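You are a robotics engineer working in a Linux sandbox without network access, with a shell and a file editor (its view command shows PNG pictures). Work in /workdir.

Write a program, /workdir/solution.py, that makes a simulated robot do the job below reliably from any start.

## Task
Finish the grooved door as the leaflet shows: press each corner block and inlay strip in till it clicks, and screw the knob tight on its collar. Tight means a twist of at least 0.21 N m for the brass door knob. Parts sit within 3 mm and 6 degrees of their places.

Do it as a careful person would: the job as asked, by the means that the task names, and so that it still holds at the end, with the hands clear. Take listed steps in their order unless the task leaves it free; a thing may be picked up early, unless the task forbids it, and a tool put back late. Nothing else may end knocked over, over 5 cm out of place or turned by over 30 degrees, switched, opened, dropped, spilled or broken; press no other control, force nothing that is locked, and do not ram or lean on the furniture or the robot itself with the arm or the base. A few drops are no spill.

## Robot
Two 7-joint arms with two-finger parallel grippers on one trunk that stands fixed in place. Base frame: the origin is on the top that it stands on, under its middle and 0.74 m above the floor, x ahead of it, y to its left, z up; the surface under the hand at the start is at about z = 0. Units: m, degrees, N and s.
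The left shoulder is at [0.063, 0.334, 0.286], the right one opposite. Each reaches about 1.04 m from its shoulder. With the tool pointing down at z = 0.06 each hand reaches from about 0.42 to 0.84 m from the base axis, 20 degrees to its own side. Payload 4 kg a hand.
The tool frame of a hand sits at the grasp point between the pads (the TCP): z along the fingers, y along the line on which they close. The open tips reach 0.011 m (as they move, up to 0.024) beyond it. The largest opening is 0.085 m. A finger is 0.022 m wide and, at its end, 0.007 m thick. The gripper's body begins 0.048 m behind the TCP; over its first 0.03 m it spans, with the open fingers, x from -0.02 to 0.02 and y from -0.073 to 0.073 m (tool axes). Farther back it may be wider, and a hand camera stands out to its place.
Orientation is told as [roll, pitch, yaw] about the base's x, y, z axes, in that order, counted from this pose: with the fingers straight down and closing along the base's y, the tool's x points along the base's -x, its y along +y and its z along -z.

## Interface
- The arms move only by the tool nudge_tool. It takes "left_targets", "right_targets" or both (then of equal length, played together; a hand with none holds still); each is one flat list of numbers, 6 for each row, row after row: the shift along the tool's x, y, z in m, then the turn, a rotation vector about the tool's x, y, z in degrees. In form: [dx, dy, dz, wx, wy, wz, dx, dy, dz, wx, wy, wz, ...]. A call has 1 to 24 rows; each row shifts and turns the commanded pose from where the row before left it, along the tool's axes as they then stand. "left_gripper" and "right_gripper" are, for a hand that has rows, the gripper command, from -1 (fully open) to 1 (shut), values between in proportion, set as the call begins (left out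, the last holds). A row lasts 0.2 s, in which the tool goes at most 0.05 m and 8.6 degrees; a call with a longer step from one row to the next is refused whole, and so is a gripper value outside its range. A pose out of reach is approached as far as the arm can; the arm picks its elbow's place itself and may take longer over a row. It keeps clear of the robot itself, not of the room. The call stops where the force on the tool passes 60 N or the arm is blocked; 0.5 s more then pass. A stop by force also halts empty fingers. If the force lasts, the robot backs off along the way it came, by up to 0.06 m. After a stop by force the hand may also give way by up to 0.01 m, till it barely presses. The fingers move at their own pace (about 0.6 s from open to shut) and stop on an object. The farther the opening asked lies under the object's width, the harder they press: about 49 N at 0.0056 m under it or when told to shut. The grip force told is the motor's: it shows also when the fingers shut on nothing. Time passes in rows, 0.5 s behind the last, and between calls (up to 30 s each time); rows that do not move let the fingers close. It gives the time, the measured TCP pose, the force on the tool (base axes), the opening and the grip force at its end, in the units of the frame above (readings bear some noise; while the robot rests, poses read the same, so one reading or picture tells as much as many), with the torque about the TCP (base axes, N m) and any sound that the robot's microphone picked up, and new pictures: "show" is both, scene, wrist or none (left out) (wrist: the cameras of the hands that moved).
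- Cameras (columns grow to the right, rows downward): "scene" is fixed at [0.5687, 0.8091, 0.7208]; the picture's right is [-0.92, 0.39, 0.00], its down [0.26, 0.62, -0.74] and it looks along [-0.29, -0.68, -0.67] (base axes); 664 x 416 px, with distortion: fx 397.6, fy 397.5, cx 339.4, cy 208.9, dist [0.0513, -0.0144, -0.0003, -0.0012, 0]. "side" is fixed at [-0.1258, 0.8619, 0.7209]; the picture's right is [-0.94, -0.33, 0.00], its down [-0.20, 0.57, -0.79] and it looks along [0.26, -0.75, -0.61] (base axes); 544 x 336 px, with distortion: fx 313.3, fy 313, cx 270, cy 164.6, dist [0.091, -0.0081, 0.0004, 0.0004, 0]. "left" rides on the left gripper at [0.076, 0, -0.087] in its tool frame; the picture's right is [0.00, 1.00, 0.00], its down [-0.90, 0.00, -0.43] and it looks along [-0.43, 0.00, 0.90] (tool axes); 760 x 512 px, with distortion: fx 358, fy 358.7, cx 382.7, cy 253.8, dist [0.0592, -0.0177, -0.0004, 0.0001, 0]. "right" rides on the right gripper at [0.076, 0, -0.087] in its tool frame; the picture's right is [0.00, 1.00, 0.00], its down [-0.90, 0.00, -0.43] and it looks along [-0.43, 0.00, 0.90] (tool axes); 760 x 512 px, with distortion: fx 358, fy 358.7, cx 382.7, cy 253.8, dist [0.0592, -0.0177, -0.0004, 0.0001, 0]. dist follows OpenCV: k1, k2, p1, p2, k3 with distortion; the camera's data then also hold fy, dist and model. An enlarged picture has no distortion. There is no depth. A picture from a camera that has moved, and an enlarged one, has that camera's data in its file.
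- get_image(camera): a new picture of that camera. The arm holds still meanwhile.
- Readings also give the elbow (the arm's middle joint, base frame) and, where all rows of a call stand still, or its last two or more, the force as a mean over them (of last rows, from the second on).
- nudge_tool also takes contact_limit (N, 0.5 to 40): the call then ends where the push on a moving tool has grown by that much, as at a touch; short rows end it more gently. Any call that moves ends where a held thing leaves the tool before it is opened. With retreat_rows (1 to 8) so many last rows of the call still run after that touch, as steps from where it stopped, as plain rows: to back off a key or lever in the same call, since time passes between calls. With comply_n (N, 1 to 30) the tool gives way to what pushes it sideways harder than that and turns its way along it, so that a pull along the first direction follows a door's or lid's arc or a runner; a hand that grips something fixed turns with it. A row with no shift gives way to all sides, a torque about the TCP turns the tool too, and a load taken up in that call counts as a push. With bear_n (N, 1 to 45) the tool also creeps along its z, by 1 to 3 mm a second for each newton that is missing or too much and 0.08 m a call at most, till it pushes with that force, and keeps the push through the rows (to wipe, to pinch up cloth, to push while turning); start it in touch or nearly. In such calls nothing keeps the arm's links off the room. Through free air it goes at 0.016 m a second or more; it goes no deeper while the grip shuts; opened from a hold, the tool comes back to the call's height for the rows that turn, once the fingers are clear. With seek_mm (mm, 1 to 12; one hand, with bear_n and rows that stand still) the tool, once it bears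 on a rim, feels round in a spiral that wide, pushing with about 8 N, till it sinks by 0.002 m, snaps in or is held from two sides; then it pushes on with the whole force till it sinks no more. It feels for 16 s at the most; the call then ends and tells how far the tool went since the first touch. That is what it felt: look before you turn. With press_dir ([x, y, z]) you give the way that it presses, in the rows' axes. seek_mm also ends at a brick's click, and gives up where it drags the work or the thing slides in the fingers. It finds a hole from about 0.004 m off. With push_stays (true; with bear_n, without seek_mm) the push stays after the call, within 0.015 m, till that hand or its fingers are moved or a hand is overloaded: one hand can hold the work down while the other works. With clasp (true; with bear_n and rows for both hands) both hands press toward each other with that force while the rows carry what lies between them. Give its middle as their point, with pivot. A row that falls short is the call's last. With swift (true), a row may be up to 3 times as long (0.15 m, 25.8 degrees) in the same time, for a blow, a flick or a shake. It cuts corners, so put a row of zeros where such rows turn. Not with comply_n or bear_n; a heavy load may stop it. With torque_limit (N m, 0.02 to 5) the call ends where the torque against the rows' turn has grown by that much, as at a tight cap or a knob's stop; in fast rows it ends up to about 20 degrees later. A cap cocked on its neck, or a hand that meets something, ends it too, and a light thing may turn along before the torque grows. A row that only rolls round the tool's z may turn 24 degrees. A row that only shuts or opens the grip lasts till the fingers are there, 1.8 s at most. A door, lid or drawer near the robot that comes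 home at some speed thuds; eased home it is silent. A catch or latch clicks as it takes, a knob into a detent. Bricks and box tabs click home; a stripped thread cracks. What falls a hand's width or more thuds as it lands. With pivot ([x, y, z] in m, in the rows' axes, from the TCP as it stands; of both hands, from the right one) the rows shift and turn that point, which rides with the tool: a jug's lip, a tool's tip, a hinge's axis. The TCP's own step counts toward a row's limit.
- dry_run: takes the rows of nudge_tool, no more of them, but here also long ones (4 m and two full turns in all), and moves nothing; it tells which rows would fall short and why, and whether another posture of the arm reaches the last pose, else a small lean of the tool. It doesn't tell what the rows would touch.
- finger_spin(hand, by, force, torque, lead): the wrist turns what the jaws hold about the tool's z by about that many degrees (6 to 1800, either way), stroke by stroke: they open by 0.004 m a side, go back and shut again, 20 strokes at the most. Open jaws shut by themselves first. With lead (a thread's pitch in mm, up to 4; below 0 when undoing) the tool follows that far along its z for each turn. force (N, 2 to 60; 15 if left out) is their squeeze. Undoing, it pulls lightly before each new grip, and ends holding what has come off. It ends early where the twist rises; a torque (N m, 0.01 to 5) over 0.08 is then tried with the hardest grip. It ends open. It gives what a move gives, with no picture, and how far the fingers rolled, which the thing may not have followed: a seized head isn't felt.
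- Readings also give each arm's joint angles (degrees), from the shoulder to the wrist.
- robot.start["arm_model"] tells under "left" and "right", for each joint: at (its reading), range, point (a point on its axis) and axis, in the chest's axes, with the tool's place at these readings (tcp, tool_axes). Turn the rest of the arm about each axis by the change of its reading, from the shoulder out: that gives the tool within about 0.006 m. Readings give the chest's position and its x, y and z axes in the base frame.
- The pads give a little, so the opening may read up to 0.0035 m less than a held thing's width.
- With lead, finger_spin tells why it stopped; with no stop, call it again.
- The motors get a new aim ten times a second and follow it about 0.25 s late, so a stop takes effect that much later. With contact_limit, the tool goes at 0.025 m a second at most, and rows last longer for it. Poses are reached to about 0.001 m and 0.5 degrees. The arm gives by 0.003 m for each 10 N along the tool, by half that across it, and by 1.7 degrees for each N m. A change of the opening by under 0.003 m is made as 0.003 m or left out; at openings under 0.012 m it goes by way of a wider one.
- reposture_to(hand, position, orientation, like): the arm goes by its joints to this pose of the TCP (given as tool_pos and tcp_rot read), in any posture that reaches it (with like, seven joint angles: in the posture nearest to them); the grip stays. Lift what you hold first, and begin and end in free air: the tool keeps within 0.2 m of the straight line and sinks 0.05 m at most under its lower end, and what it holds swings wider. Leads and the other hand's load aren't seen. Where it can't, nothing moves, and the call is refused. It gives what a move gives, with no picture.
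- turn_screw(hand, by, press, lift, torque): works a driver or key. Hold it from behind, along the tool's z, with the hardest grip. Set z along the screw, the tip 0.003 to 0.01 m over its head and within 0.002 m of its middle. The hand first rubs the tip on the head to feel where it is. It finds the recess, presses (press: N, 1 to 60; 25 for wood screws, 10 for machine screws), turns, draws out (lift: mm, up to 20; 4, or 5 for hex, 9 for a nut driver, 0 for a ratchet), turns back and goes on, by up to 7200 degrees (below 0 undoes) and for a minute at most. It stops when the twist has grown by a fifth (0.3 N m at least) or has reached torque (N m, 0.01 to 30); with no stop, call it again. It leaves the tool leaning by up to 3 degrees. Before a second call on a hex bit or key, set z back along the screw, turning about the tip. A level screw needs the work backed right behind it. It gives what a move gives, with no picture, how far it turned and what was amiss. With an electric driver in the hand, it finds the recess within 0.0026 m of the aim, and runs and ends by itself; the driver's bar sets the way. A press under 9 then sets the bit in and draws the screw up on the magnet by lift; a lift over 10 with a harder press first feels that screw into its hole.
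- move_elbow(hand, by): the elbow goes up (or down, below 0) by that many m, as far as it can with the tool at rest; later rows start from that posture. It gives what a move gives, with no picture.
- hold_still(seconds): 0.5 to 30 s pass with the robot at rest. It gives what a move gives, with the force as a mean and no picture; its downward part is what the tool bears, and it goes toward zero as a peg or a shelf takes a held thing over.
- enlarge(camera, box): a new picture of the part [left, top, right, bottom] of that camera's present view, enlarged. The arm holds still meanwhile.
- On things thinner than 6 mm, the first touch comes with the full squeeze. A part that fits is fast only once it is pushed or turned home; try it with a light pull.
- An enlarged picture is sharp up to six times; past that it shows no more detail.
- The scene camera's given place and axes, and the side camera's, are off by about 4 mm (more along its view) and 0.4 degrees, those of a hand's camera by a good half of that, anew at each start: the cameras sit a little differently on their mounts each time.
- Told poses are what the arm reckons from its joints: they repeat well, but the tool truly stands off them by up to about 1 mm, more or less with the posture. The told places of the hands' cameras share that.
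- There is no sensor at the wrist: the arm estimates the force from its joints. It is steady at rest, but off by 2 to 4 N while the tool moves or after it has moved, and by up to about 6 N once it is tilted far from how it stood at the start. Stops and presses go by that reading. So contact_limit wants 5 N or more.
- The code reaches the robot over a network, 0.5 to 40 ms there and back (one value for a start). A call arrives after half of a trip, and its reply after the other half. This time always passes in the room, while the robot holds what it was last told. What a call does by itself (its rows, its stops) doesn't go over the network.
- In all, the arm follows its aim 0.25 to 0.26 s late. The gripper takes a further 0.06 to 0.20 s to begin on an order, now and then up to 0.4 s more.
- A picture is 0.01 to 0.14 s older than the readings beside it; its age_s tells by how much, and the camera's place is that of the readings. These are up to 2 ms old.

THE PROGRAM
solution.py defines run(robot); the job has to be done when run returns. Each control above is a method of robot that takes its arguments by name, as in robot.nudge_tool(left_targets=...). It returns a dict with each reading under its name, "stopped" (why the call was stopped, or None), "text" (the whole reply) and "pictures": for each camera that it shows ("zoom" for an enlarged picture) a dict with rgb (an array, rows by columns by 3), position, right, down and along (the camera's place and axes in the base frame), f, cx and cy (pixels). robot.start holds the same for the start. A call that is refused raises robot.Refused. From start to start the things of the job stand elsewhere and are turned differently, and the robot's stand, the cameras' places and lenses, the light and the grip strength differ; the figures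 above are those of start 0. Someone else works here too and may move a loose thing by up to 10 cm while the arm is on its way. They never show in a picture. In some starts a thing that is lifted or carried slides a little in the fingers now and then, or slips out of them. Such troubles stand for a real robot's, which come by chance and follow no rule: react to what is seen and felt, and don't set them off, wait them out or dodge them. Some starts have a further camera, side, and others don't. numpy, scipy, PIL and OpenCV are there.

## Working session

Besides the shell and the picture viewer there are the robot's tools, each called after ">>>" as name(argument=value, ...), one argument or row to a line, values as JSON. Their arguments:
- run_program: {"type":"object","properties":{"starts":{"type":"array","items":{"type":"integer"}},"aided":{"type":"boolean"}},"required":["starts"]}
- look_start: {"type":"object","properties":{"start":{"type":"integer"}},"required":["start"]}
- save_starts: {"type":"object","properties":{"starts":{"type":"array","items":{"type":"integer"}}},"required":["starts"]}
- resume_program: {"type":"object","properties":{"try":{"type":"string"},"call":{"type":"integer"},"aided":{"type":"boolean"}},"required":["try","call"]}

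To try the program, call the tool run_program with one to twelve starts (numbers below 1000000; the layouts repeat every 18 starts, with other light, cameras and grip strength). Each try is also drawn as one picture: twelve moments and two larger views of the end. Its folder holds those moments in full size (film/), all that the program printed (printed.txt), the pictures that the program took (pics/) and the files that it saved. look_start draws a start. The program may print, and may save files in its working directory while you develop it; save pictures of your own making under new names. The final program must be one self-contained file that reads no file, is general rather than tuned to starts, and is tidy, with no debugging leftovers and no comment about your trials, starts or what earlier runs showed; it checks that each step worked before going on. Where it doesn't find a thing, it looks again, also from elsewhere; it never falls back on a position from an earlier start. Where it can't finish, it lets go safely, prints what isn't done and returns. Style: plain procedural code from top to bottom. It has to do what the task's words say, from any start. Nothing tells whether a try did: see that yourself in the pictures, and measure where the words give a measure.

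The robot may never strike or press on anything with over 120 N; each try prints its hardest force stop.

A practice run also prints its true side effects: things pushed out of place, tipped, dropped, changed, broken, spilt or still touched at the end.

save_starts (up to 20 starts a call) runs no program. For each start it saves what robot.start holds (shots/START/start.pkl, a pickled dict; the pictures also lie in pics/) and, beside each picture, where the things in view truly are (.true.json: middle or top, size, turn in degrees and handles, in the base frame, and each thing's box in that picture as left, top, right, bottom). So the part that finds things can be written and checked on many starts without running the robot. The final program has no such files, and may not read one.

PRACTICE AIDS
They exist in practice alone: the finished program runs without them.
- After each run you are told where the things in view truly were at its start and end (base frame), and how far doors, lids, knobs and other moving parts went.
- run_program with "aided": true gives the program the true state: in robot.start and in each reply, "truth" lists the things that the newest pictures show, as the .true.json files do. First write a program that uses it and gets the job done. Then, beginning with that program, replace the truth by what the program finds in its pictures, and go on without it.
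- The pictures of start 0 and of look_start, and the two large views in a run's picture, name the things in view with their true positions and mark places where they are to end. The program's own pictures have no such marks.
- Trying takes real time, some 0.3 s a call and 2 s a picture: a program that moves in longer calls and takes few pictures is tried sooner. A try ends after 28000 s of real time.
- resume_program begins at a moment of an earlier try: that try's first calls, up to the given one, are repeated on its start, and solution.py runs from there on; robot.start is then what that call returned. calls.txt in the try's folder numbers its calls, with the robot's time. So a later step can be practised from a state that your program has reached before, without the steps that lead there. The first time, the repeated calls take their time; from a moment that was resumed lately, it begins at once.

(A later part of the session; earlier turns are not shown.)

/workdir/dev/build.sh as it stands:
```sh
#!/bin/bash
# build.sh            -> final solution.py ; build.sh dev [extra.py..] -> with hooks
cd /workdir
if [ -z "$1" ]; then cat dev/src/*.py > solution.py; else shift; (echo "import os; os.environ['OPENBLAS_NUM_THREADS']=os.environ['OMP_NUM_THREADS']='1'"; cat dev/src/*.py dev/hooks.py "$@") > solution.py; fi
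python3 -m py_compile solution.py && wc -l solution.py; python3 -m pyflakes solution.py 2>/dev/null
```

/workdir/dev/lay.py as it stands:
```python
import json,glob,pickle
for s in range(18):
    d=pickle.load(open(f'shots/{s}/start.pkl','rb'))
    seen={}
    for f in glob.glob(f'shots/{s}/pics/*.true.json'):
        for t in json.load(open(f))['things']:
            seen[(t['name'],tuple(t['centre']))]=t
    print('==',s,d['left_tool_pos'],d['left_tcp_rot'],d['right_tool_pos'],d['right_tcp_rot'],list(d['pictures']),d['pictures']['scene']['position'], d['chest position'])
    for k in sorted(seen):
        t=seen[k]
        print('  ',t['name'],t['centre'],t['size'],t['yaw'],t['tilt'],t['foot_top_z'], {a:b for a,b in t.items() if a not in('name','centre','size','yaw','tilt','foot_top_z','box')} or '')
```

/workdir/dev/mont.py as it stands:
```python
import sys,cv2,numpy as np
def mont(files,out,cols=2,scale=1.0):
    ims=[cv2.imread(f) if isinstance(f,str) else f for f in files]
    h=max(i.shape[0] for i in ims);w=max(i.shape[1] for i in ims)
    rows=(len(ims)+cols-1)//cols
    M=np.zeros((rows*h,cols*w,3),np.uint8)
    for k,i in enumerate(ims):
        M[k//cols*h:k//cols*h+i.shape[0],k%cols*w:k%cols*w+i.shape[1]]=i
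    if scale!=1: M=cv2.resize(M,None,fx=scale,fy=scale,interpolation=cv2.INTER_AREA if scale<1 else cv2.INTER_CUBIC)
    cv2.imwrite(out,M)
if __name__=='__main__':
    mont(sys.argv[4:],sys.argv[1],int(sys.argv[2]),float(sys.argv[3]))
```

```bash
cd /workdir; dev/build.sh dev; python3 dev/lay.py | head -80; cat dev/off.py
```

```text
1748 solution.py
== 0 [0.3749, -0.0348, 0.2679] [0.0, 0.0, 0.1] [0.3832, -0.4959, 0.3317] [0.0, 0.0, 0.0] ['scene', 'right', 'left', 'side'] [0.5687 0.8091 0.7208] [-0.0, -0.0001, 0.2861]
   brass door knob [0.305, -0.463, 0.015] [0.03, 0.03, 0.03] -176.0 0 [0.0, 0.03] 
   brass inlay strip [0.277, 0.485, 0.006] [0.15, 0.012, 0.016] -88.0 90 [0.0, 0.012] 
   corner block [0.125, -0.425, 0.008] [0.024, 0.024, 0.016] 88.0 0 [0.0, 0.016] 
   corner block [0.344, -0.225, 0.009] [0.024, 0.024, 0.016] -172.0 37 [-0.005, 0.022] 
   corner block [0.418, -0.14, 0.008] [0.024, 0.024, 0.016] -172.0 0 [0.0, 0.016] 
   corner block [0.422, -0.094, 0.008] [0.024, 0.024, 0.016] 166.0 0 [0.0, 0.016] 
   grooved laminate door [0.28, 0.0, 0.018] [0.38, 0.216, 0.036] -90.0 0 [0.0, 0.036] 
   knob collar [0.092, -0.224, 0.004] [0.034, 0.034, 0.008] -107.0 0 [0.0, 0.008] 
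   leaflet [0.573, 0.039, 0.133] [0.42, 0.193, 0.265] -90.0 0 [0.0, 0.265] 
   long inlay strip [0.28, 0.26, 0.014] [0.215, 0.012, 0.016] 0.0 0 [0.006, 0.022] 
   long inlay strip [0.32, 0.231, 0.006] [0.215, 0.012, 0.016] -180.0 90 [0.0, 0.012] 
   long strip board [0.28, 0.305, 0.006] [0.13, 0.23, 0.012] -90.0 0 [0.0, 0.012] 
   short inlay strip [0.263, -0.532, 0.006] [0.012, 0.111, 0.016] 60.0 90 [0.0, 0.012] 
   short inlay strip [0.389, -0.469, 0.006] [0.012, 0.111, 0.016] 32.0 90 [0.0, 0.012] 
   short strip board [0.307, -0.287, 0.006] [0.105, 0.255, 0.012] -93.0 0 [0.0, 0.012] 
== 1 [0.4441, 0.1192, 0.2591] [0.1, 0.1, 0.1] [0.4529, -0.2997, 0.254] [-0.1, -0.1, 0.1] ['scene', 'right', 'left', 'side'] [0.4199 1.0638 0.6587] [-0.0002, 0.0, 0.2858]
   brass door knob [0.479, -0.236, 0.015] [0.03, 0.03, 0.03] -157.0 0 [0.0, 0.03] 
   brass inlay strip [0.24, 0.605, 0.006] [0.15, 0.012, 0.016] -86.0 90 [0.0, 0.012] 
   corner block [0.339, -0.235, 0.008] [0.024, 0.024, 0.016] 140.0 0 [0.0, 0.016] 
   corner block [0.479, 0.039, 0.008] [0.024, 0.024, 0.016] 11.0 0 [0.0, 0.016] 
   corner block [0.57, -0.14, 0.008] [0.024, 0.024, 0.016] 12.0 0 [0.0, 0.016] 
   corner block [0.647, -0.115, 0.008] [0.024, 0.024, 0.016] -179.0 0 [0.0, 0.016] 
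   grooved laminate door [0.33, 0.15, 0.018] [0.38, 0.216, 0.036] -90.0 0 [0.0, 0.036] 
   knob collar [0.123, -0.221, 0.004] [0.034, 0.034, 0.008] -75.0 0 [0.0, 0.008] 
   leaflet [0.614, 0.15, 0.133] [0.42, 0.193, 0.265] -90.0 0 [0.0, 0.265] 
   long inlay strip [0.377, 0.438, 0.014] [0.215, 0.012, 0.016] 3.0 0 [0.006, 0.022] 
   long inlay strip [0.379, 0.393, 0.014] [0.215, 0.012, 0.016] 3.0 0 [0.006, 0.022] 
   long strip board [0.377, 0.438, 0.006] [0.13, 0.23, 0.012] -87.0 0 [0.0, 0.012] 
   short inlay strip [0.281, -0.102, 0.014] [0.012, 0.111, 0.016] -87.0 0 [0.006, 0.022] 
   short inlay strip [0.397, -0.297, 0.006] [0.012, 0.111, 0.016] 105.0 90 [0.0, 0.012] 
   short strip board [0.345, -0.131, 0.006] [0.105, 0.255, 0.012] -87.0 0 [0.0, 0.012] 
== 2 [0.4492, 0.097, 0.2446] [0.0, 0.0, 0.0] [0.4293, -0.333, 0.3128] [0.0, 0.0, 0.1] ['scene', 'right', 'left', 'side'] [0.2421 1.243  0.9126] [0.0002, 0.0002, 0.2859]
   brass door knob [0.284, -0.375, 0.015] [0.03, 0.03, 0.03] -144.0 0 [0.0, 0.03] 
   brass inlay strip [0.311, 0.59, 0.006] [0.15, 0.012, 0.016] -26.0 90 [0.0, 0.012] 
   corner block [0.212, -0.315, 0.008] [0.024, 0.024, 0.016] -56.0 0 [0.0, 0.016] 
   corner block [0.313, -0.275, 0.008] [0.024, 0.024, 0.016] 55.0 0 [0.0, 0.016] 
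   corner block [0.504, -0.271, 0.008] [0.024, 0.024, 0.016] 34.0 0 [0.0, 0.016] 
   corner block [0.596, -0.192, 0.008] [0.024, 0.024, 0.016] -8.0 0 [0.0, 0.016] 
   grooved laminate door [0.33, 0.15, 0.018] [0.38, 0.216, 0.036] -90.0 0 [0.0, 0.036] 
   knob collar [0.515, -0.217, 0.004] [0.034, 0.034, 0.008] -17.0 0 [0.0, 0.008] 
   leaflet [0.615, 0.052, 0.133] [0.42, 0.193, 0.265] -92.0 0 [0.0, 0.265] 
   long inlay strip [0.287, 0.437, 0.014] [0.215, 0.012, 0.016] 6.0 0 [0.006, 0.022] 
   long inlay strip [0.292, 0.392, 0.014] [0.215, 0.012, 0.016] 6.0 0 [0.006, 0.022] 
   long strip board [0.287, 0.437, 0.006] [0.13, 0.23, 0.012] -84.0 0 [0.0, 0.012] 
   short inlay strip [0.085, -0.184, 0.006] [0.012, 0.111, 0.016] 90.0 90 [0.0, 0.012] 
   short inlay strip [0.394, -0.314, 0.006] [0.012, 0.111, 0.016] 29.0 90 [0.0, 0.012] 
   short strip board [0.348, -0.142, 0.006] [0.105, 0.255, 0.012] -90.0 0 [0.0, 0.012] 
== 3 [0.5386, 0.0716, 0.2983] [0.0, 0.0, 0.0] [0.5285, -0.3866, 0.2613] [0.0, -0.1, 0.1] ['scene', 'right', 'left', 'side'] [-0.2506  0.6412  1.2321] [-0.0, -0.0001, 0.2858]
   brass door knob [0.506, -0.318, 0.015] [0.03, 0.03, 0.03] 22.0 0 [0.0, 0.03] 
   brass inlay strip [0.32, 0.447, 0.006] [0.15, 0.012, 0.016] -38.0 90 [0.0, 0.012] 
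   corner block [0.289, -0.418, 0.008] [0.024, 0.024, 0.016] -49.0 0 [0.0, 0.016] 
   corner block [0.345, -0.388, 0.008] [0.024, 0.024, 0.016] -42.0 0 [0.0, 0.016] 
   corner block [0.443, 0.037, 0.008] [0.024, 0.024, 0.016] 38.0 0 [0.0, 0.016] 
   corner block [0.467, -0.398, 0.008] [0.024, 0.024, 0.016] 4.0 0 [0.0, 0.016] 
   grooved laminate door [0.28, 0.0, 0.018] [0.38, 0.216, 0.036] -90.0 0 [0.0, 0.036] 
   knob collar [0.119, -0.21, 0.004] [0.034, 0.034, 0.008] -115.0 0 [0.0, 0.008] 
   leaflet [0.578, 0.046, 0.133] [0.42, 0.193, 0.265] -90.0 0 [0.0, 0.265] 
   long inlay strip [0.132, 0.215, 0.006] [0.215, 0.012, 0.016] 1.0 90 [0.0, 0.012] 
   long inlay strip [0.263, 0.299, 0.014] [0.215, 0.012, 0.016] 1.0 0 [0.006, 0.022] 
   short inlay strip [0.213, -0.493, 0.006] [0.012, 0.111, 0.016] 82.0 90 [0.0, 0.012] 
   short inlay strip [0.574, -0.229, 0.006] [0.012, 0.111, 0.016] 101.0 90 [0.0, 0.012] 
   short strip board [0.298, -0.292, 0.006] [0.105, 0.255, 0.012] -90.0 0 [0.0, 0.012] 
== 4 [0.3758, 0.0207, 0.2565] [-0.1, -0.1, 0.0] [0.4829, -0.399, 0.2446] [0.1, 0.0, 0.1] ['scene', 'right', 'left', 'side'] [-0.0924  0.0018  0.8086] [-0.0001, 0.0, 0.2858]
   brass door knob [0.461, -0.413, 0.015] [0.03, 0.03, 0.03] 161.0 0 [0.0, 0.03] 
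   brass inlay strip [0.292, 0.508, 0.006] [0.15, 0.012, 0.016] -164.0 90 [0.0, 0.012] 
   corner block [0.159, -0.289, 0.008] [0.024, 0.024, 0.016] -57.0 0 [0.0, 0.016] 
   corner block [0.165, -0.353, 0.008] [0.024, 0.024, 0.016] -85.0 0 [0.0, 0.016] 
   corner block [0.534, -0.294, 0.008] [0.024, 0.024, 0.016] 0.0 0 [0.0, 0.016] 
   corner block [0.617, -0.21, 0.009] [0.024, 0.024, 0.016] 32.0 37 [-0.005, 0.022] 
   grooved laminate door [0.33, 0.05, 0.018] [0.38, 0.216, 0.036] -90.0 0 [0.0, 0.036] 
   knob collar [0.63, -0.236, 0.004] [0.034, 0.034, 0.008] 33.0 0 [0.0, 0.008] 
   leaflet [0.59, 0.091, 0.133] [0.42, 0.193, 0.265] -97.0 0 [0.0, 0.265] 
   long inlay strip [0.298, 0.274, 0.006] [0.215, 0.012, 0.016] 180.0 90 [0.0, 0.012] 
   long inlay strip [0.33, 0.355, 0.014] [0.215, 0.012, 0.016] 0.0 0 [0.006, 0.022] 
   long strip board [0.33, 0.355, 0.006] [0.13, 0.23, 0.012] -90.0 0 [0.0, 0.012] 
   short inlay strip [0.291, -0.387, 0.006] [0.012, 0.111, 0.016] 61.0 90 [0.0, 0.012] 
   short inlay strip [0.366, -0.17, 0.008] [0.012, 0.111, 0.016] -90.0 180 [0.0, 0.016] 
   short strip board [0.348, -0.242, 0.006] [0.105, 0.255, 0.012] -90.0 0 [0.0, 0.012] 
== 5 [0.43, 0.165, 0.338] [0.0, -0.2, 0.0] [0.4967, -0.349, 0.3288] [0.0, 0.0, 0.1] ['scene', 'right', 'left', 'side'] [0.5102 0.9603 0.7317] [0.0002, -0.0002, 0.2859]
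"""offline helpers: load the source parts and saved pictures"""
import glob,pickle,json,os,sys,time
for f in sorted(glob.glob('/workdir/dev/src/*.py')): exec(compile(open(f).read(),f,'exec'),globals())
np.set_printoptions(precision=4,suppress=True,linewidth=170)
sys.path.insert(0,'/workdir/dev')
from mont import mont
def L(f): return pickle.load(open(f,'rb'))
if 'tool_pose' not in globals():
    def tool_pose(h):
        T=shift(*S.reading[h+'_tool_pos']); T[:3,:3]=Rotation.from_euler('xyz',S.reading[h+'_tcp_rot'],degrees=True).as_matrix()@np.diag([-1.,1,-1]); return T
    def opening_of(h): return S.reading[h+'_grip_width']
S.mount={h:CAMERA_MOUNT for h in HANDS}
def draw(view,items,scale=1,crop=None,blockers=()):
    im=np.ascontiguousarray(view.rgb[...,::-1]).astype(np.uint8); im=cv2.resize(im,None,fx=scale,fy=scale,interpolation=cv2.INTER_CUBIC)
    for k,(shape,pose) in enumerate(items):
        pts,_=visible_edges(shape,pose,view,view.blockers+list(blockers))
        for u,v in (project(view,pts)[0]+0.5)*scale-0.5: cv2.circle(im,(int(u*16),int(v*16)),20,[(0,0,255),(0,255,0),(255,0,0),(255,0,255)][k%4],-1,cv2.LINE_AA,4)
    if crop is not None: im=im[int(crop[1]*scale):int(crop[3]*scale),int(crop[0]*scale):int(crop[2]*scale)]
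    return im
def calls(d):
    out=[]
    with open(d+'/calls.pkl','rb') as f:
        while True:
            try: out.append(pickle.load(f))
            except EOFError: return out
def V(f):
    """view from a saved v*.pkl; sets S.reading/S.mount"""
    d=L(f); p=dict(d['picture']); p['rgb']=cv2.imdecode(p['rgb'],1)[...,::-1]
    S.reading=d['reading']
    for k,x in d['S'].items():
        if x is not None: setattr(S,k,x)
    v=make_view(p,d['hand']); v.tag=d['tag']; v.truth=d['truth']; v.reading=d['reading']; v.file=f
    return v
def views(d,tag=None):
    out=[]
    for f in sorted(glob.glob(d+'/v*.pkl')):
        t=L(f)['tag']; t=t if isinstance(t,str) else t[0]
        if tag is None or t==tag: out.append(V(f))
    return out
SURVEYS=sorted(glob.glob('/workdir/runs/00[678]_start*'),key=lambda d:int(d.split('start')[-1]))
KIND={'corner block':'block','long inlay strip':'long strip','short inlay strip':'short strip','brass inlay strip':'brass strip','knob collar':'collar','brass door knob':'knob','leaflet':'leaflet','grooved laminate door':'door','short strip board':'short board','long strip board':'long board'}
def all_truth(d):
    T={}
    for f in sorted(glob.glob(d+'/v*.pkl')):
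        for t in L(f)['truth']: T[(t['name'],tuple(np.round(t['centre'][:2],2)))]=dict(t,kind=KIND[t['name']])
    out=[]
    for t in T.values():
        if not any(o['kind']==t['kind'] and norm(np.subtract(o['centre'],t['centre']))<0.005 for o in out): out.append(t)
    return out
cv2.setNumThreads(1)Traceback (most recent call last):
  File "/workdir/dev/lay.py", line 11, in <module>
    print('  ',t['name'],t['centre'],t['size'],t['yaw'],t['tilt'],t['foot_top_z'], {a:b for a,b in t.items() if a not in('name','centre','size','yaw','tilt','foot_top_z','box')} or '')
    ~~~~~^^^^^^^^^^^^^^^^^^^^^^^^^^^^^^^^^^^^^^^^^^^^^^^^^^^^^^^^^^^^^^^^^^^^^^^^^^^^^^^^^^^^^^^^^^^^^^^^^^^^^^^^^^^^^^^^^^^^^^^^^^^^^^^^^^^^^^^^^^^^^^^^^^^^^^^^^^^^^^^^^^^^^^^^^^^^^^^
BrokenPipeError: [Errno 32] Broken pipe
```

>>> run_program(
  starts=[37,39,42],
  aided=true,
)

```text
start 37: the program ran to its end; ended at 560 s after 447 calls; force stops 0; side effects: inlay brass is still touched; picture: runs/010_start37/film.png
truly, at the start (base frame, m): knob collar middle [0.123, -0.221, 0.004], turned -75.0 degrees; corner block middle [0.647, -0.115, 0.008], turned -179.0 degrees; corner block middle [0.479, 0.039, 0.008], turned 11.0 degrees; corner block middle [0.57, -0.14, 0.008], turned 12.0 degrees; corner block middle [0.339, -0.235, 0.008], turned 140.0 degrees; long inlay strip middle [0.379, 0.393, 0.014], turned 3.0 degrees; long inlay strip middle [0.377, 0.438, 0.014], turned 3.0 degrees; short inlay strip middle [0.281, -0.102, 0.014], turned -87.0 degrees; short inlay strip middle [0.397, -0.297, 0.006], turned 105.0 degrees; brass inlay strip middle [0.24, 0.605, 0.006], turned -86.0 degrees; brass door knob middle [0.479, -0.236, 0.015], turned -157.0 degrees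; leaflet middle [0.614, 0.15, 0.133], turned -90.0 degrees; grooved laminate door middle [0.33, 0.15, 0.018], turned -90.0 degrees; short strip board middle [0.345, -0.131, 0.006], turned -87.0 degrees
truly, at the end (base frame, m): knob collar middle [0.123, -0.221, 0.004], turned -75.0 degrees; corner block middle [0.262, 0.271, 0.02], turned -90.0 degrees; corner block middle [0.398, 0.031, 0.02], turned 1.0 degrees; corner block middle [0.398, 0.271, 0.02], turned 90.0 degrees; corner block middle [0.262, 0.031, 0.02], turned 180.0 degrees; long inlay strip middle [0.398, 0.151, 0.02], turned -90.0 degrees; long inlay strip middle [0.262, 0.151, 0.02], turned -90.0 degrees; short inlay strip middle [0.33, 0.031, 0.02], turned -90.0 degrees; short inlay strip middle [0.33, 0.271, 0.02], turned 90.0 degrees; brass inlay strip middle [0.351, -0.331, 0.177], turned 180.0 degrees; brass door knob middle [0.479, -0.236, 0.015], turned -157.0 degrees; short strip board middle [0.346, -0.131, 0.006], turned -87.0 degrees; long strip board middle [0.376, 0.437, 0.006], turned -87.0 degrees
brass strip: the door was not made out
brass strip: the door was not made out
brass strip: the door was not made out
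brass strip: the door was not made out
brass strip: the door was not made out
brass strip: the door was not made out

start 39: the program ran to its end; ended at 544 s after 400 calls; force stops 0; side effects: none; picture: runs/010_start39/film.png
truly, at the start (base frame, m): knob collar middle [0.119, -0.21, 0.004], turned -115.0 degrees; corner block middle [0.467, -0.398, 0.008], turned 4.0 degrees; corner block middle [0.443, 0.037, 0.008], turned 38.0 degrees; corner block middle [0.345, -0.388, 0.008], turned -42.0 degrees; corner block middle [0.289, -0.418, 0.008], turned -49.0 degrees; long inlay strip middle [0.132, 0.215, 0.006], turned 1.0 degrees; long inlay strip middle [0.263, 0.299, 0.014], turned 1.0 degrees; short inlay strip middle [0.213, -0.493, 0.006], turned 82.0 degrees; short inlay strip middle [0.574, -0.229, 0.006], turned 101.0 degrees; brass inlay strip middle [0.32, 0.447, 0.006], turned -38.0 degrees; brass door knob middle [0.506, -0.318, 0.015], turned 22.0 degrees; leaflet middle [0.578, 0.046, 0.133], turned -90.0 degrees; short strip board middle [0.298, -0.292, 0.006], turned -90.0 degrees; grooved laminate door middle [0.28, 0.0, 0.018], turned -90.0 degrees
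truly, at the end (base frame, m): knob collar middle [0.119, -0.21, 0.004], turned -115.0 degrees; corner block middle [0.349, 0.12, 0.02], turned 0.0 degrees; corner block middle [0.348, -0.12, 0.02], turned 90.0 degrees; corner block middle [0.212, -0.12, 0.02], turned 0.0 degrees; corner block middle [0.213, 0.12, 0.02], turned 0.0 degrees; long inlay strip middle [0.348, 0.0, 0.02], turned 90.0 degrees; long inlay strip middle [0.212, 0.0, 0.02], turned 90.0 degrees; short inlay strip middle [0.28, -0.12, 0.02], turned 90.0 degrees; short inlay strip middle [0.574, -0.229, 0.006], turned 101.0 degrees; brass inlay strip middle [0.32, 0.447, 0.006], turned -38.0 degrees; brass door knob middle [0.506, -0.318, 0.015], turned 22.0 degrees; short strip board middle [0.298, -0.292, 0.006], turned -90.0 degrees; long strip board middle [0.263, 0.299, 0.006], turned -89.0 degrees
long strip: reposture_to was refused: it found no way there; nothing moved
short strip: no way to grip the short strip
short strip: no way to grip the short strip
short strip: no way to grip the short strip
short strip: no way to grip the short strip
short strip: no way to grip the short strip
short strip: no way to grip the short strip
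short strip: no way to grip the short strip

start 42: the program ran to its end; ended at 759 s after 491 calls; force stops 0; side effects: none; picture: runs/010_start42/film.png
truly, at the start (base frame, m): knob collar middle [0.349, -0.24, 0.004], turned 120.0 degrees; corner block middle [0.08, -0.217, 0.008], turned -25.0 degrees; corner block middle [0.162, -0.005, 0.008], turned 55.0 degrees; corner block middle [0.108, -0.08, 0.008], turned 145.0 degrees; corner block middle [0.598, -0.199, 0.008], turned 121.0 degrees; long inlay strip middle [0.356, 0.397, 0.014], turned 0.0 degrees; long inlay strip middle [0.496, 0.544, 0.006], turned 179.0 degrees; short inlay strip middle [0.182, -0.212, 0.006], turned -163.0 degrees; short inlay strip middle [0.285, -0.155, 0.014], turned -90.0 degrees; brass inlay strip middle [0.471, 0.233, 0.006], turned -95.0 degrees; brass door knob middle [0.541, -0.148, 0.015], turned 45.0 degrees; leaflet middle [0.61, 0.172, 0.133], turned -92.0 degrees; short strip board middle [0.348, -0.142, 0.006], turned -90.0 degrees; grooved laminate door middle [0.33, 0.15, 0.018], turned -90.0 degrees
truly, at the end (base frame, m): knob collar middle [0.349, -0.24, 0.004], turned 120.0 degrees; corner block middle [0.392, 0.271, 0.029], turned 0.0 degrees; corner block middle [0.256, 0.271, 0.034], turned -90.0 degrees; corner block middle [0.257, 0.031, 0.028], turned -180.0 degrees; corner block middle [0.393, 0.031, 0.023], turned -180.0 degrees; long inlay strip middle [0.393, 0.151, 0.026], turned -90.0 degrees; long inlay strip middle [0.257, 0.151, 0.031], turned 90.0 degrees; short inlay strip middle [0.182, -0.212, 0.006], turned -163.0 degrees; short inlay strip middle [0.285, -0.155, 0.014], turned -90.0 degrees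; brass inlay strip middle [0.471, 0.233, 0.006], turned -95.0 degrees; brass door knob middle [0.541, -0.148, 0.015], turned 45.0 degrees; short strip board middle [0.348, -0.142, 0.006], turned -90.0 degrees; long strip board middle [0.356, 0.442, 0.006], turned -90.0 degrees
block: the left hand was stopped: stopped in row 5 (left hand): the held thing left the tool; the commanded pose is now the measured one
block: the left hand was stopped: stopped in row 2 (left hand): the held thing left the tool; the commanded pose is now the measured one
long strip: no clear way for the left arm
long strip: the long strip did not click in
long strip: the right hand was stopped: stopped in row 2 (right hand): the held thing left the tool; the commanded pose is now the measured one
long strip: the fingers did not close properly on the long strip
long strip: no way to grip the long strip
long strip: the left hand was stopped: stopped in row 4 (left hand): the held thing left the tool; the commanded pose is now the measured one
```

```bash
cd /workdir; cut -c1-230 runs/010_start37/log.txt | head -150
```

```text
[0 #1] < calibrate_camera left -> True [-3.96  0.41  6.72  0.   -0.   -0.  ] 
[0 #2] < calibrate_camera right -> True [-1.82  0.49  0.72  0.   -0.   -0.  ] 
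[0 #2] < find_door -> P([330.4 151.6   0. ]|[ 0.  -0.   0.3])  
[0 #2] > survey
[31 #14]  < take_posture left [-43.9079   8.4852  19.15   109.8521  -8.3     68.2127  68.6079] -> None  
[35 #15]  < take_posture left [-60.2159   7.1704   0.     120.9042   0.      51.9253   0.2159] -> None  
[60 #29]  > back_off
[80 #38]  < take_posture left [-96.5048  -4.5232   7.95   119.1821  -6.1113  68.6736  91.2283] -> None  
[84 #39]  < take_posture left [-138.7097    1.3536    0.      116.0642  -11.5226   73.1471  136.7565] -> None  
[84 #40] < survey -> None P([328.  149.2  -0. ]|[-0.   0.   0.1]) boards 2 knob[ 0.477 -0.234] long strip[0.376 0.394] brass strip[0.241 0.603] block[ 0.645 -0.114] collar[ 0.121 -0.22 ] long strip[0.376 0.438] block[ 0.337 -0.234
[84 #40] > fit_part block P([  68. -120.   12.]|[0. 0. 0.])
[84 #40]  > fetch
[84 #40]   > find
[104 #43]    < recognise -> {pose=P([480.9  40.1   0.1]|[-0.  -0.3 11. ]) share=0.9174 count=126}  
[104 #43]    < recognise -> {pose=P([471.4  52.9  15.8]|[87.1  1.  10.7]) share=0.2826 count=84}  
[104 #43]    < examine -> True {kind=block pose=P([480.9  40.1   0.1]|[-0.  -0.3 11. ]) merit=0.8996} v24 
[104 #43]   < find -> {kind=block pose=P([480.9  40.1   0.1]|[-0.  -0.3 11. ]) merit=0.8996}  
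[104 #43]   > pick_up
[104 #43]    < plan_grasp -> {hand=left joints=[ 35.  42.   0.  91.   0.  47. 134.] cost=1.6763 gap=0.0335 load={kind=block grip=P([ 0.   0.  31.6]|[-180.    0. -180.])} opening=0.0380}  
[114 #52]    < feel_towards -> 0.0004 P([479.9  39.9  31.8]|[-179.9    0.4 -168.9]) F[0.5, -0.3, 0.3] w0.0376 
[116 #54]    < close_on -> None P([479.9  39.7  32. ]|[-179.9    0.4 -169.4]) F[-0.2, 0.1, -0.1] w0.0239 
[118 #56]   < pick_up -> left  
[118 #57]   < see_load -> P([479.7  40.2  57.8]|[ 0.1 -0.2 10.6]) grip change [-0.43 -0.03  0.84  0.08  0.17  0.21] share 0.86 n 102 v26 
[118 #57]  < fetch -> {hand=left joints=[ 42.  35.   0. 103.  -0.  42. 138.] cost=0.1384 gap=0.0728}  (cpu 1.3)
[118 #57]  > insert
[119 #59]   < see_load -> P([396.3  28.4  57.3]|[0.3 0.8 0.3]) grip change [-0.05  0.04 -0.26  0.13  0.67  0.05] share 0.87 n 102 v27 
[119 #60]   < see_door -> P([330.6 150.8   1.3]|[ 0.3 -0.   0.3]) share 0.86 n 172 v28 
[119 #60]   < aim -> P([398.9  30.9  43.9]|[-179.9    0.9 -179.8]) to go [-2.41  2.68 44.71 -0.04 -0.77 -0.02] 
[121 #62]   < see_load -> P([399.1  31.   22.9]|[0.3 0.1 0.2]) grip change [-0.16 -0.01  0.13 -0.02  0.09 -0.01] share 0.87 n 102 v29 
[121 #63]   < see_door -> P([330.7 150.4   1.2]|[ 0.4 -0.1  0.2]) share 0.79 n 120 v30 
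[121 #63]   < aim -> P([399.   30.5  43.7]|[-180.     1.1 -179.8]) to go [ 0.19 -0.4  10.27 -0.09 -0.18  0.01] 
[126 #68]   ! nudge_tool: ["stopped in row 6 (left hand): the force on the tool changed by as much as was asked; the commanded pose now lies on the row's line, as far along as the tool got"]
[126 #68]   < feel_towards -> 0.0057 P([399.   30.2  48.6]|[-179.8    1.3 -179.7]) F[-0.1, 0.2, -0.9] w0.0239 
[135 #69]   ! nudge_tool: ['the left tool went since the first touch: [-0.0012, 0.0015, -0.0033]', 'stopped in row 3 (left hand): it sank and bears again, or is held from two sides; the commanded pose is now the measured one']
[135 #69]   nudge {'bear_n': 10, 'seek_mm': 3} P([397.5  31.7  45.1]|[-178.9    1.6 -179.6]) F[1.7, -0.1, -1.6] w0.0239 T [0.07, -0.09, -0.1]
[135 #69]  < insert -> P([399.   30.5  43.7]|[-180.     1.1 -179.8])  
[137 #71]  > press_home
[142 #74]   ! nudge_tool: ["stopped in row 6 (left hand): the force on the tool changed by as much as was asked; the commanded pose now lies on the row's line, as far along as the tool got"]
[142 #74]   < feel_towards -> 0.0047 P([396.2  29.   53.9]|[ 179.8   -0.4 -179.7]) F[-1.0, 0.2, -0.2] w0.0 
[143 #75]   ! nudge_tool: ['heard: snap']
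[143 #75]   nudge {'bear_n': 25} P([396.3  28.8  52.4]|[ 179.8   -0.1 -179.7]) F[-4.4, 5.2, 25.5] w0.0 T [0.18, 0.11, 0.07]
[146 #77]   < press -> left  
[147 #79]   < see_door -> P([330.1 151.2   1. ]|[ 0.2 -0.   0.2]) share 0.87 n 173 v31 
[147 #80]   < see_seat -> [-0.06 -0.14 -0.03  0.03 -0.24  0.45] share 0.93 n 114 v32 
[147 #80] > fit_part block P([ -68. -120.   12.]|[0. 0. 0.])
[147 #80]  > fetch
[147 #80]   > find
[156 #84]    < recognise -> {pose=P([ 337.6 -234.6    0.1]|[ 0.2  0.2 50.3]) share=0.9309 count=143}  
[156 #84]    < recognise -> {pose=P([ 329.8 -249.8   16.5]|[103.2   7.  141.6]) share=0.3236 count=85}  
[156 #84]    < examine -> True {kind=block pose=P([ 337.6 -234.6    0.1]|[ 0.2  0.2 50.3]) merit=0.9232} v33 
[156 #84]   < find -> {kind=block pose=P([ 337.6 -234.6    0.1]|[ 0.2  0.2 50.3]) merit=0.9232}  
[156 #84]   > pick_up
[156 #84]    < plan_grasp -> {hand=right joints=[ 42.  25.  30. 133. -27.  28. -30.] cost=1.8261 gap=0.0615 load={kind=block grip=P([ 0.  -0.  31.6]|[180.   0. -90.])} opening=0.0380}  
[165 #92]    < feel_towards -> 0.0012 P([ 336.8 -234.4   31.1]|[179.7  -0.1 -39.7]) F[-0.8, -0.4, -0.7] w0.0376 
[166 #94]    < close_on -> None P([ 336.8 -234.4   32.3]|[179.7  -0.1 -39.7]) F[-0.7, -0.1, -1.1] w0.0239 
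[169 #96]   < pick_up -> right  
[169 #97]   < see_load -> P([ 338.5 -234.7   56.8]|[ 0.6 -0.3 50.2]) grip change [-0.54 -0.56 -1.47  0.55 -0.56 -0.03] share 0.95 n 104 v35 
[169 #97]  < fetch -> {hand=right joints=[ 62.  31.   0. 111.   2.  38. -63.] cost=0.1196 gap=0.0737}  (cpu 1.3)
[169 #97]  > insert
[172 #99]   < see_load -> P([259.3  29.   55.7]|[ 0.   0.  90.3]) grip change [ 0.    0.03 -0.05 -0.   -0.07 -0.04] share 0.97 n 104 v36 
[172 #100]   < see_door -> P([328.5 150.2  -1. ]|[-0.2  0.2 -0.1]) share 0.96 n 180 v37 
[172 #100]   < aim -> P([258.9  30.8  43.9]|[179.2  -0.5  -0.1]) to go [ 0.6  -2.   44.13 -0.15 -0.18  0.37] 
[175 #105]   < see_load -> P([260.6  30.5  21.3]|[ 0.   0.2 89.6]) grip change [-0.01 -0.17  0.14 -0.22  0.07  0.01] share 0.92 n 104 v38 
[175 #106]   < see_door -> P([328.7 150.2  -0.8]|[-0.   0.3 -0.2]) share 0.90 n 134 v39 
[175 #106]   < aim -> P([259.   30.7  43.9]|[179.3  -0.2  -0.1]) to go [-0.06  0.07  9.64  0.13 -0.3  -0.27] 
[180 #111]   < feel_towards -> 0.0022 P([259.1  31.1  45.2]|[179.5  -0.4  -0.3]) F[0.6, -2.9, 6.1] w0.0239 
[180 #111]  < insert -> P([259.   30.7  43.9]|[179.3  -0.2  -0.1])  
[182 #113]  > press_home
[186 #116]   ! nudge_tool: ["stopped in row 6 (right hand): the force on the tool changed by as much as was asked; the commanded pose now lies on the row's line, as far along as the tool got"]
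[186 #116]   < feel_towards -> 0.0039 P([259.6  28.8  53.1]|[-179.9    0.    -0.2]) F[-1.3, -3.3, 2.2] w0.0 
[187 #117]   ! nudge_tool: ['heard: snap']
[187 #117]   nudge {'bear_n': 25} P([259.7  29.1  51.9]|[-179.8    0.1   -0.2]) F[-5.5, -8.0, 26.8] w0.0 T [0.15, -0.16, -0.01]
[189 #119]   < press -> right  
[190 #121]   < see_door -> P([328.2 150.1  -0.9]|[-0.1  0.3 -0.1]) share 0.95 n 181 v40 
[190 #122]   < see_seat -> [ 0.05  0.03  0.13 -0.05  0.23 -0.01] share 0.95 n 114 v41 
[190 #122] > fit_part block P([ 68. 120.  12.]|[0. 0. 0.])
[190 #122]  > fetch
[190 #122]   > find
[194 #124]    < recognise -> {pose=P([ 569.2 -138.2    0.1]|[ 0.4  0.1 11.4]) share=0.9749 count=126}  
[194 #124]    < recognise -> {pose=P([ 574.  -141.4   15. ]|[ 88.3   0.4 -78.5]) share=0.3625 count=113}  
[194 #124]    < examine -> True {kind=block pose=P([ 569.2 -138.2    0.1]|[ 0.4  0.1 11.4]) merit=0.9212} v42 (cpu 1.1)
[194 #124]   < find -> {kind=block pose=P([ 569.2 -138.2    0.1]|[ 0.4  0.1 11.4]) merit=0.9212}  (cpu 1.1)
[194 #124]   > pick_up
[194 #124]    < plan_grasp -> {hand=right joints=[ 20.  45.   0.  83.  -0.  51. -99.] cost=2.9434 gap=0.0124 load={kind=block grip=P([ 0.   0.  31.6]|[-180.    0.  -90.])} opening=0.0380}  
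[201 #130]    < feel_towards -> 0.0004 P([ 568.7 -138.8   31.2]|[-179.9    0.4  -78.7]) F[-2.4, -2.0, 0.0] w0.0376 
[202 #132]    < close_on -> None P([ 568.5 -138.5   31.5]|[179.8   0.  -78.7]) F[-2.6, -1.7, -0.2] w0.0239 
[204 #134]   < pick_up -> right  
[204 #135]   < see_load -> P([ 569.1 -139.2   57.6]|[ 0.3  0.  11.1]) grip change [-0.16 -0.76 -0.28  0.34 -0.4  -0.25] share 0.90 n 104 v44 
[204 #135]  < fetch -> {hand=right joints=[ 61.  65.   0.  38.   0.  77. -61.] cost=0.1823 gap=0.0733}  (cpu 1.5)
[204 #135]  > insert
[209 #137]   < see_load -> P([394.3 269.   57.9]|[ 0.1 -0.3 90.3]) grip change [ 0.   -0.03 -0.   -0.12  0.04 -0.02] share 0.93 n 104 v45 
[209 #138]   < see_door -> P([328.  150.5   1. ]|[-0.2  0.3 -0.2]) share 0.93 n 175 v46 
[209 #138]   < aim -> P([395.7 270.5  43.9]|[179.7   0.1  -0. ]) to go [ 2.24 -1.41 45.58 -0.44 -0.19  0.52] 
[212 #143]   < see_load -> P([396.9 270.1  22.1]|[ 0.6  0.1 89.8]) grip change [ 0.   -0.06  0.06 -0.06 -0.03  0.02] share 0.93 n 104 v47 
[212 #144]   < see_door -> P([328.6 150.5   0.7]|[-0.2  0.1 -0.3]) share 0.91 n 107 v48 
[212 #144]   < aim -> P([396.3 270.4  43.7]|[179.6  -0.   -0.1]) to go [ 0.1  -0.17  9.88 -0.11  0.55  0.13] 
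[216 #149]   < feel_towards -> 0.0018 P([396.2 271.   44.6]|[179.3  -0.3   0. ]) F[-5.0, -2.6, 4.4] w0.0239 
[216 #149]  < insert -> P([396.3 270.4  43.7]|[179.6  -0.   -0.1])  
[219 #151]  > press_home
[223 #154]   ! nudge_tool: ["stopped in row 6 (right hand): the force on the tool changed by as much as was asked; the commanded pose now lies on the row's line, as far along as the tool got"]
[223 #154]   < feel_towards -> 0.0040 P([396.2 269.9  53.2]|[180.   0.  -0.]) F[-0.9, -1.4, 1.1] w0.0 
[224 #155]   nudge {'bear_n': 25} P([396.3 270.1  52.8]|[-179.9   -0.1   -0. ]) F[-6.9, -12.3, 25.3] w0.0 T [-0.17, 0.05, 0.09]
[226 #156]   ! nudge_tool: ['heard: snap']
[226 #156]   nudge {'bear_n': 35} P([395.8 269.9  51.9]|[-179.8   -0.1   -0. ]) F[-10.1, -17.1, 35.0] w0.0 T [-0.22, 0.01, 0.05]
[228 #158]   < press -> right  
[229 #160]   < see_door -> P([327.8 150.4   0.8]|[-0.2  0.3 -0.2]) share 0.93 n 206 v49 
[229 #161]   < see_seat -> [-0.    0.03  0.02  0.05  0.08  0.03] share 0.99 n 114 v50 
[229 #161] > fit_part block P([-68. 120.  12.]|[0. 0. 0.])
[229 #161]  > fetch
[229 #161]   > find
[234 #163]    < recognise -> {pose=P([ 646.  -113.9   -0.1]|[-0.2  0.2  0.7]) share=0.9201 count=126}  
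[234 #163]    < recognise -> {pose=P([ 649.5 -139.6    5.7]|[  56.6   -0.2 -179.4]) share=0.4070 count=113}  
[234 #163]    < examine -> True {kind=block pose=P([ 646.  -113.9   -0.1]|[-0.2  0.2  0.7]) merit=0.9329} v51 (cpu 1.1)
[234 #163]   < find -> {kind=block pose=P([ 646.  -113.9   -0.1]|[-0.2  0.2  0.7]) merit=0.9329}  (cpu 1.1)
[234 #163]   > pick_up
[234 #163]    < plan_grasp -> {hand=right joints=[ 11.  52.   0.  69. -18.  57. -91.] cost=3.7220 gap=0.0198 load={kind=block grip=P([ 2.6  0.  34.3]|[165.   0. -90.])} opening=0.0380}  
[243 #172]    < feel_towards -> 0.0007 P([ 646.3 -120.5   33.4]|[-179.9   15.2  -89.1]) F[-2.6, -3.5, 1.6] w0.0384 
[245 #174]    < close_on -> None P([ 646.5 -120.4   34.6]|[-179.9   15.2  -89.1]) F[-2.6, -2.6, 3.0] w0.0239 
[247 #176]   < pick_up -> right  
[247 #177]   < see_load -> P([ 645.4 -114.3   56.8]|[0.4 0.3 0.8]) grip change [-0.29 -0.47 -1.04  0.29  0.09  0.05] share 0.97 n 88 v53 
[247 #177]  < fetch -> {hand=right joints=[ 64.  60.   0.  49. -14.  77. -60.] cost=0.1604 gap=0.0737}  (cpu 1.6)
[247 #177]  > insert
[251 #179]   < see_load -> P([261.  270.3  58.6]|[-0.2 -0.2 89.8]) grip change [ 0.01  0.1  -0.13 -0.1  -0.01  0.02] share 0.95 n 88 v54 
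[251 #180]   < see_door -> P([327.9 149.8  -0.2]|[-0.2  0.3 -0.1]) share 0.93 n 165 v55 
[251 #180]   < aim -> P([266.7 270.1  46.2]|[-179.8   15.2   -0. ]) to go [11.43  0.5  45.47 -0.4  -0.56  0.02] 
[254 #185]   < see_load -> P([261.  269.1  22. ]|[ 0.5  0.1 89.7]) grip change [ 0.01 -0.13  0.11 -0.01 -0.03 -0.05] share 0.94 n 88 v56 
[254 #186]   < see_door -> P([328.2 150.1   0.1]|[-0.3  0.3 -0.1]) share 0.92 n 138 v57 
[254 #186]   < aim -> P([266.8 270.4  46.3]|[-179.9   15.1    0. ]) to go [ 2.08 -1.22  9.81 -0.2   0.17 -0.11] 
[259 #191]   < feel_towards -> 0.0024 P([266.6 270.9  47.8]|[-179.8   14.7    0.3]) F[-1.0, -2.7, 4.0] w0.0239 
[259 #191]  < insert -> P([266.8 270.4  46.3]|[-179.9   15.1    0. ])  
[261 #193]  > press_home
[265 #196]   < feel_towards -> 0.0040 P([259.8 269.1  53.2]|[179.9  -0.2   0.4]) F[-1.7, -3.7, 6.0] w0.0 
[267 #197]   ! nudge_tool: ['heard: snap']
[267 #197]   nudge {'bear_n': 25} P([260.  269.2  51.9]|[180.   -0.1   0.4]) F[-3.5, -11.1, 24.2] w0.0 T [-0.1, -0.03, 0.07]
[269 #199]   < press -> right  
[270 #201]   < see_door -> P([328.  150.   -0.1]|[-0.2  0.3 -0.1]) share 0.95 n 179 v58 
[270 #202]   < see_seat -> [ 0.05  0.02  0.13 -0.01  0.17 -0.02] share 0.97 n 114 v59 
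[270 #202] > fit_part long strip P([68.  0. 12.]|[ 0.  0. 90.])
[270 #202]  > fetch
[270 #202]   > find
[278 #205]    < recognise -> {pose=P([380.4 393.2   6.4]|[ 0.2 -0.4  3.7]) share=0.6520 count=99}  
[278 #205]    < examine -> True {kind=long strip pose=P([380.4 393.2   6.4]|[ 0.2 -0.4  3.7]) merit=0.9685} v60 
[278 #205]   < find -> {kind=long strip pose=P([380.4 393.2   6.4]|[ 0.2 -0.4  3.7]) merit=0.9685}  
[278 #205]   > pick_up
[278 #205]    < plan_grasp -> {hand=left joints=[-33.  31. -30. 121.  27.  35. -20.] cost=1.8858 gap=0.0604 load={kind=long strip grip=P([-31.8   0.   32. ]|[180.   0.   0.])} opening=0.0260}  
[288 #214]    < feel_towards -> 0.0007 P([412.5 395.3  38.2]|[-179.5    0.     3.5]) F[-0.8, 0.7, -1.5] w0.0262 
[290 #216]    < close_on -> None P([412.5 395.2  38.3]|[-179.5   -0.1    3.5]) F[-0.7, 0.9, -1.0] w0.0122 
[292 #218]   < pick_up -> left  
[292 #219]   < see_load -> P([384.4 393.7  65.5]|[0.8 0.3 3.6]) grip change [3.09 0.25 1.43 0.46 0.29 0.13] share 0.66 n 47 v62 
[292 #219]  < fetch -> {hand=left joints=[ 31.  30.   0. 114.  -1.  36.  59.] cost=0.2280 gap=0.0720}  
```

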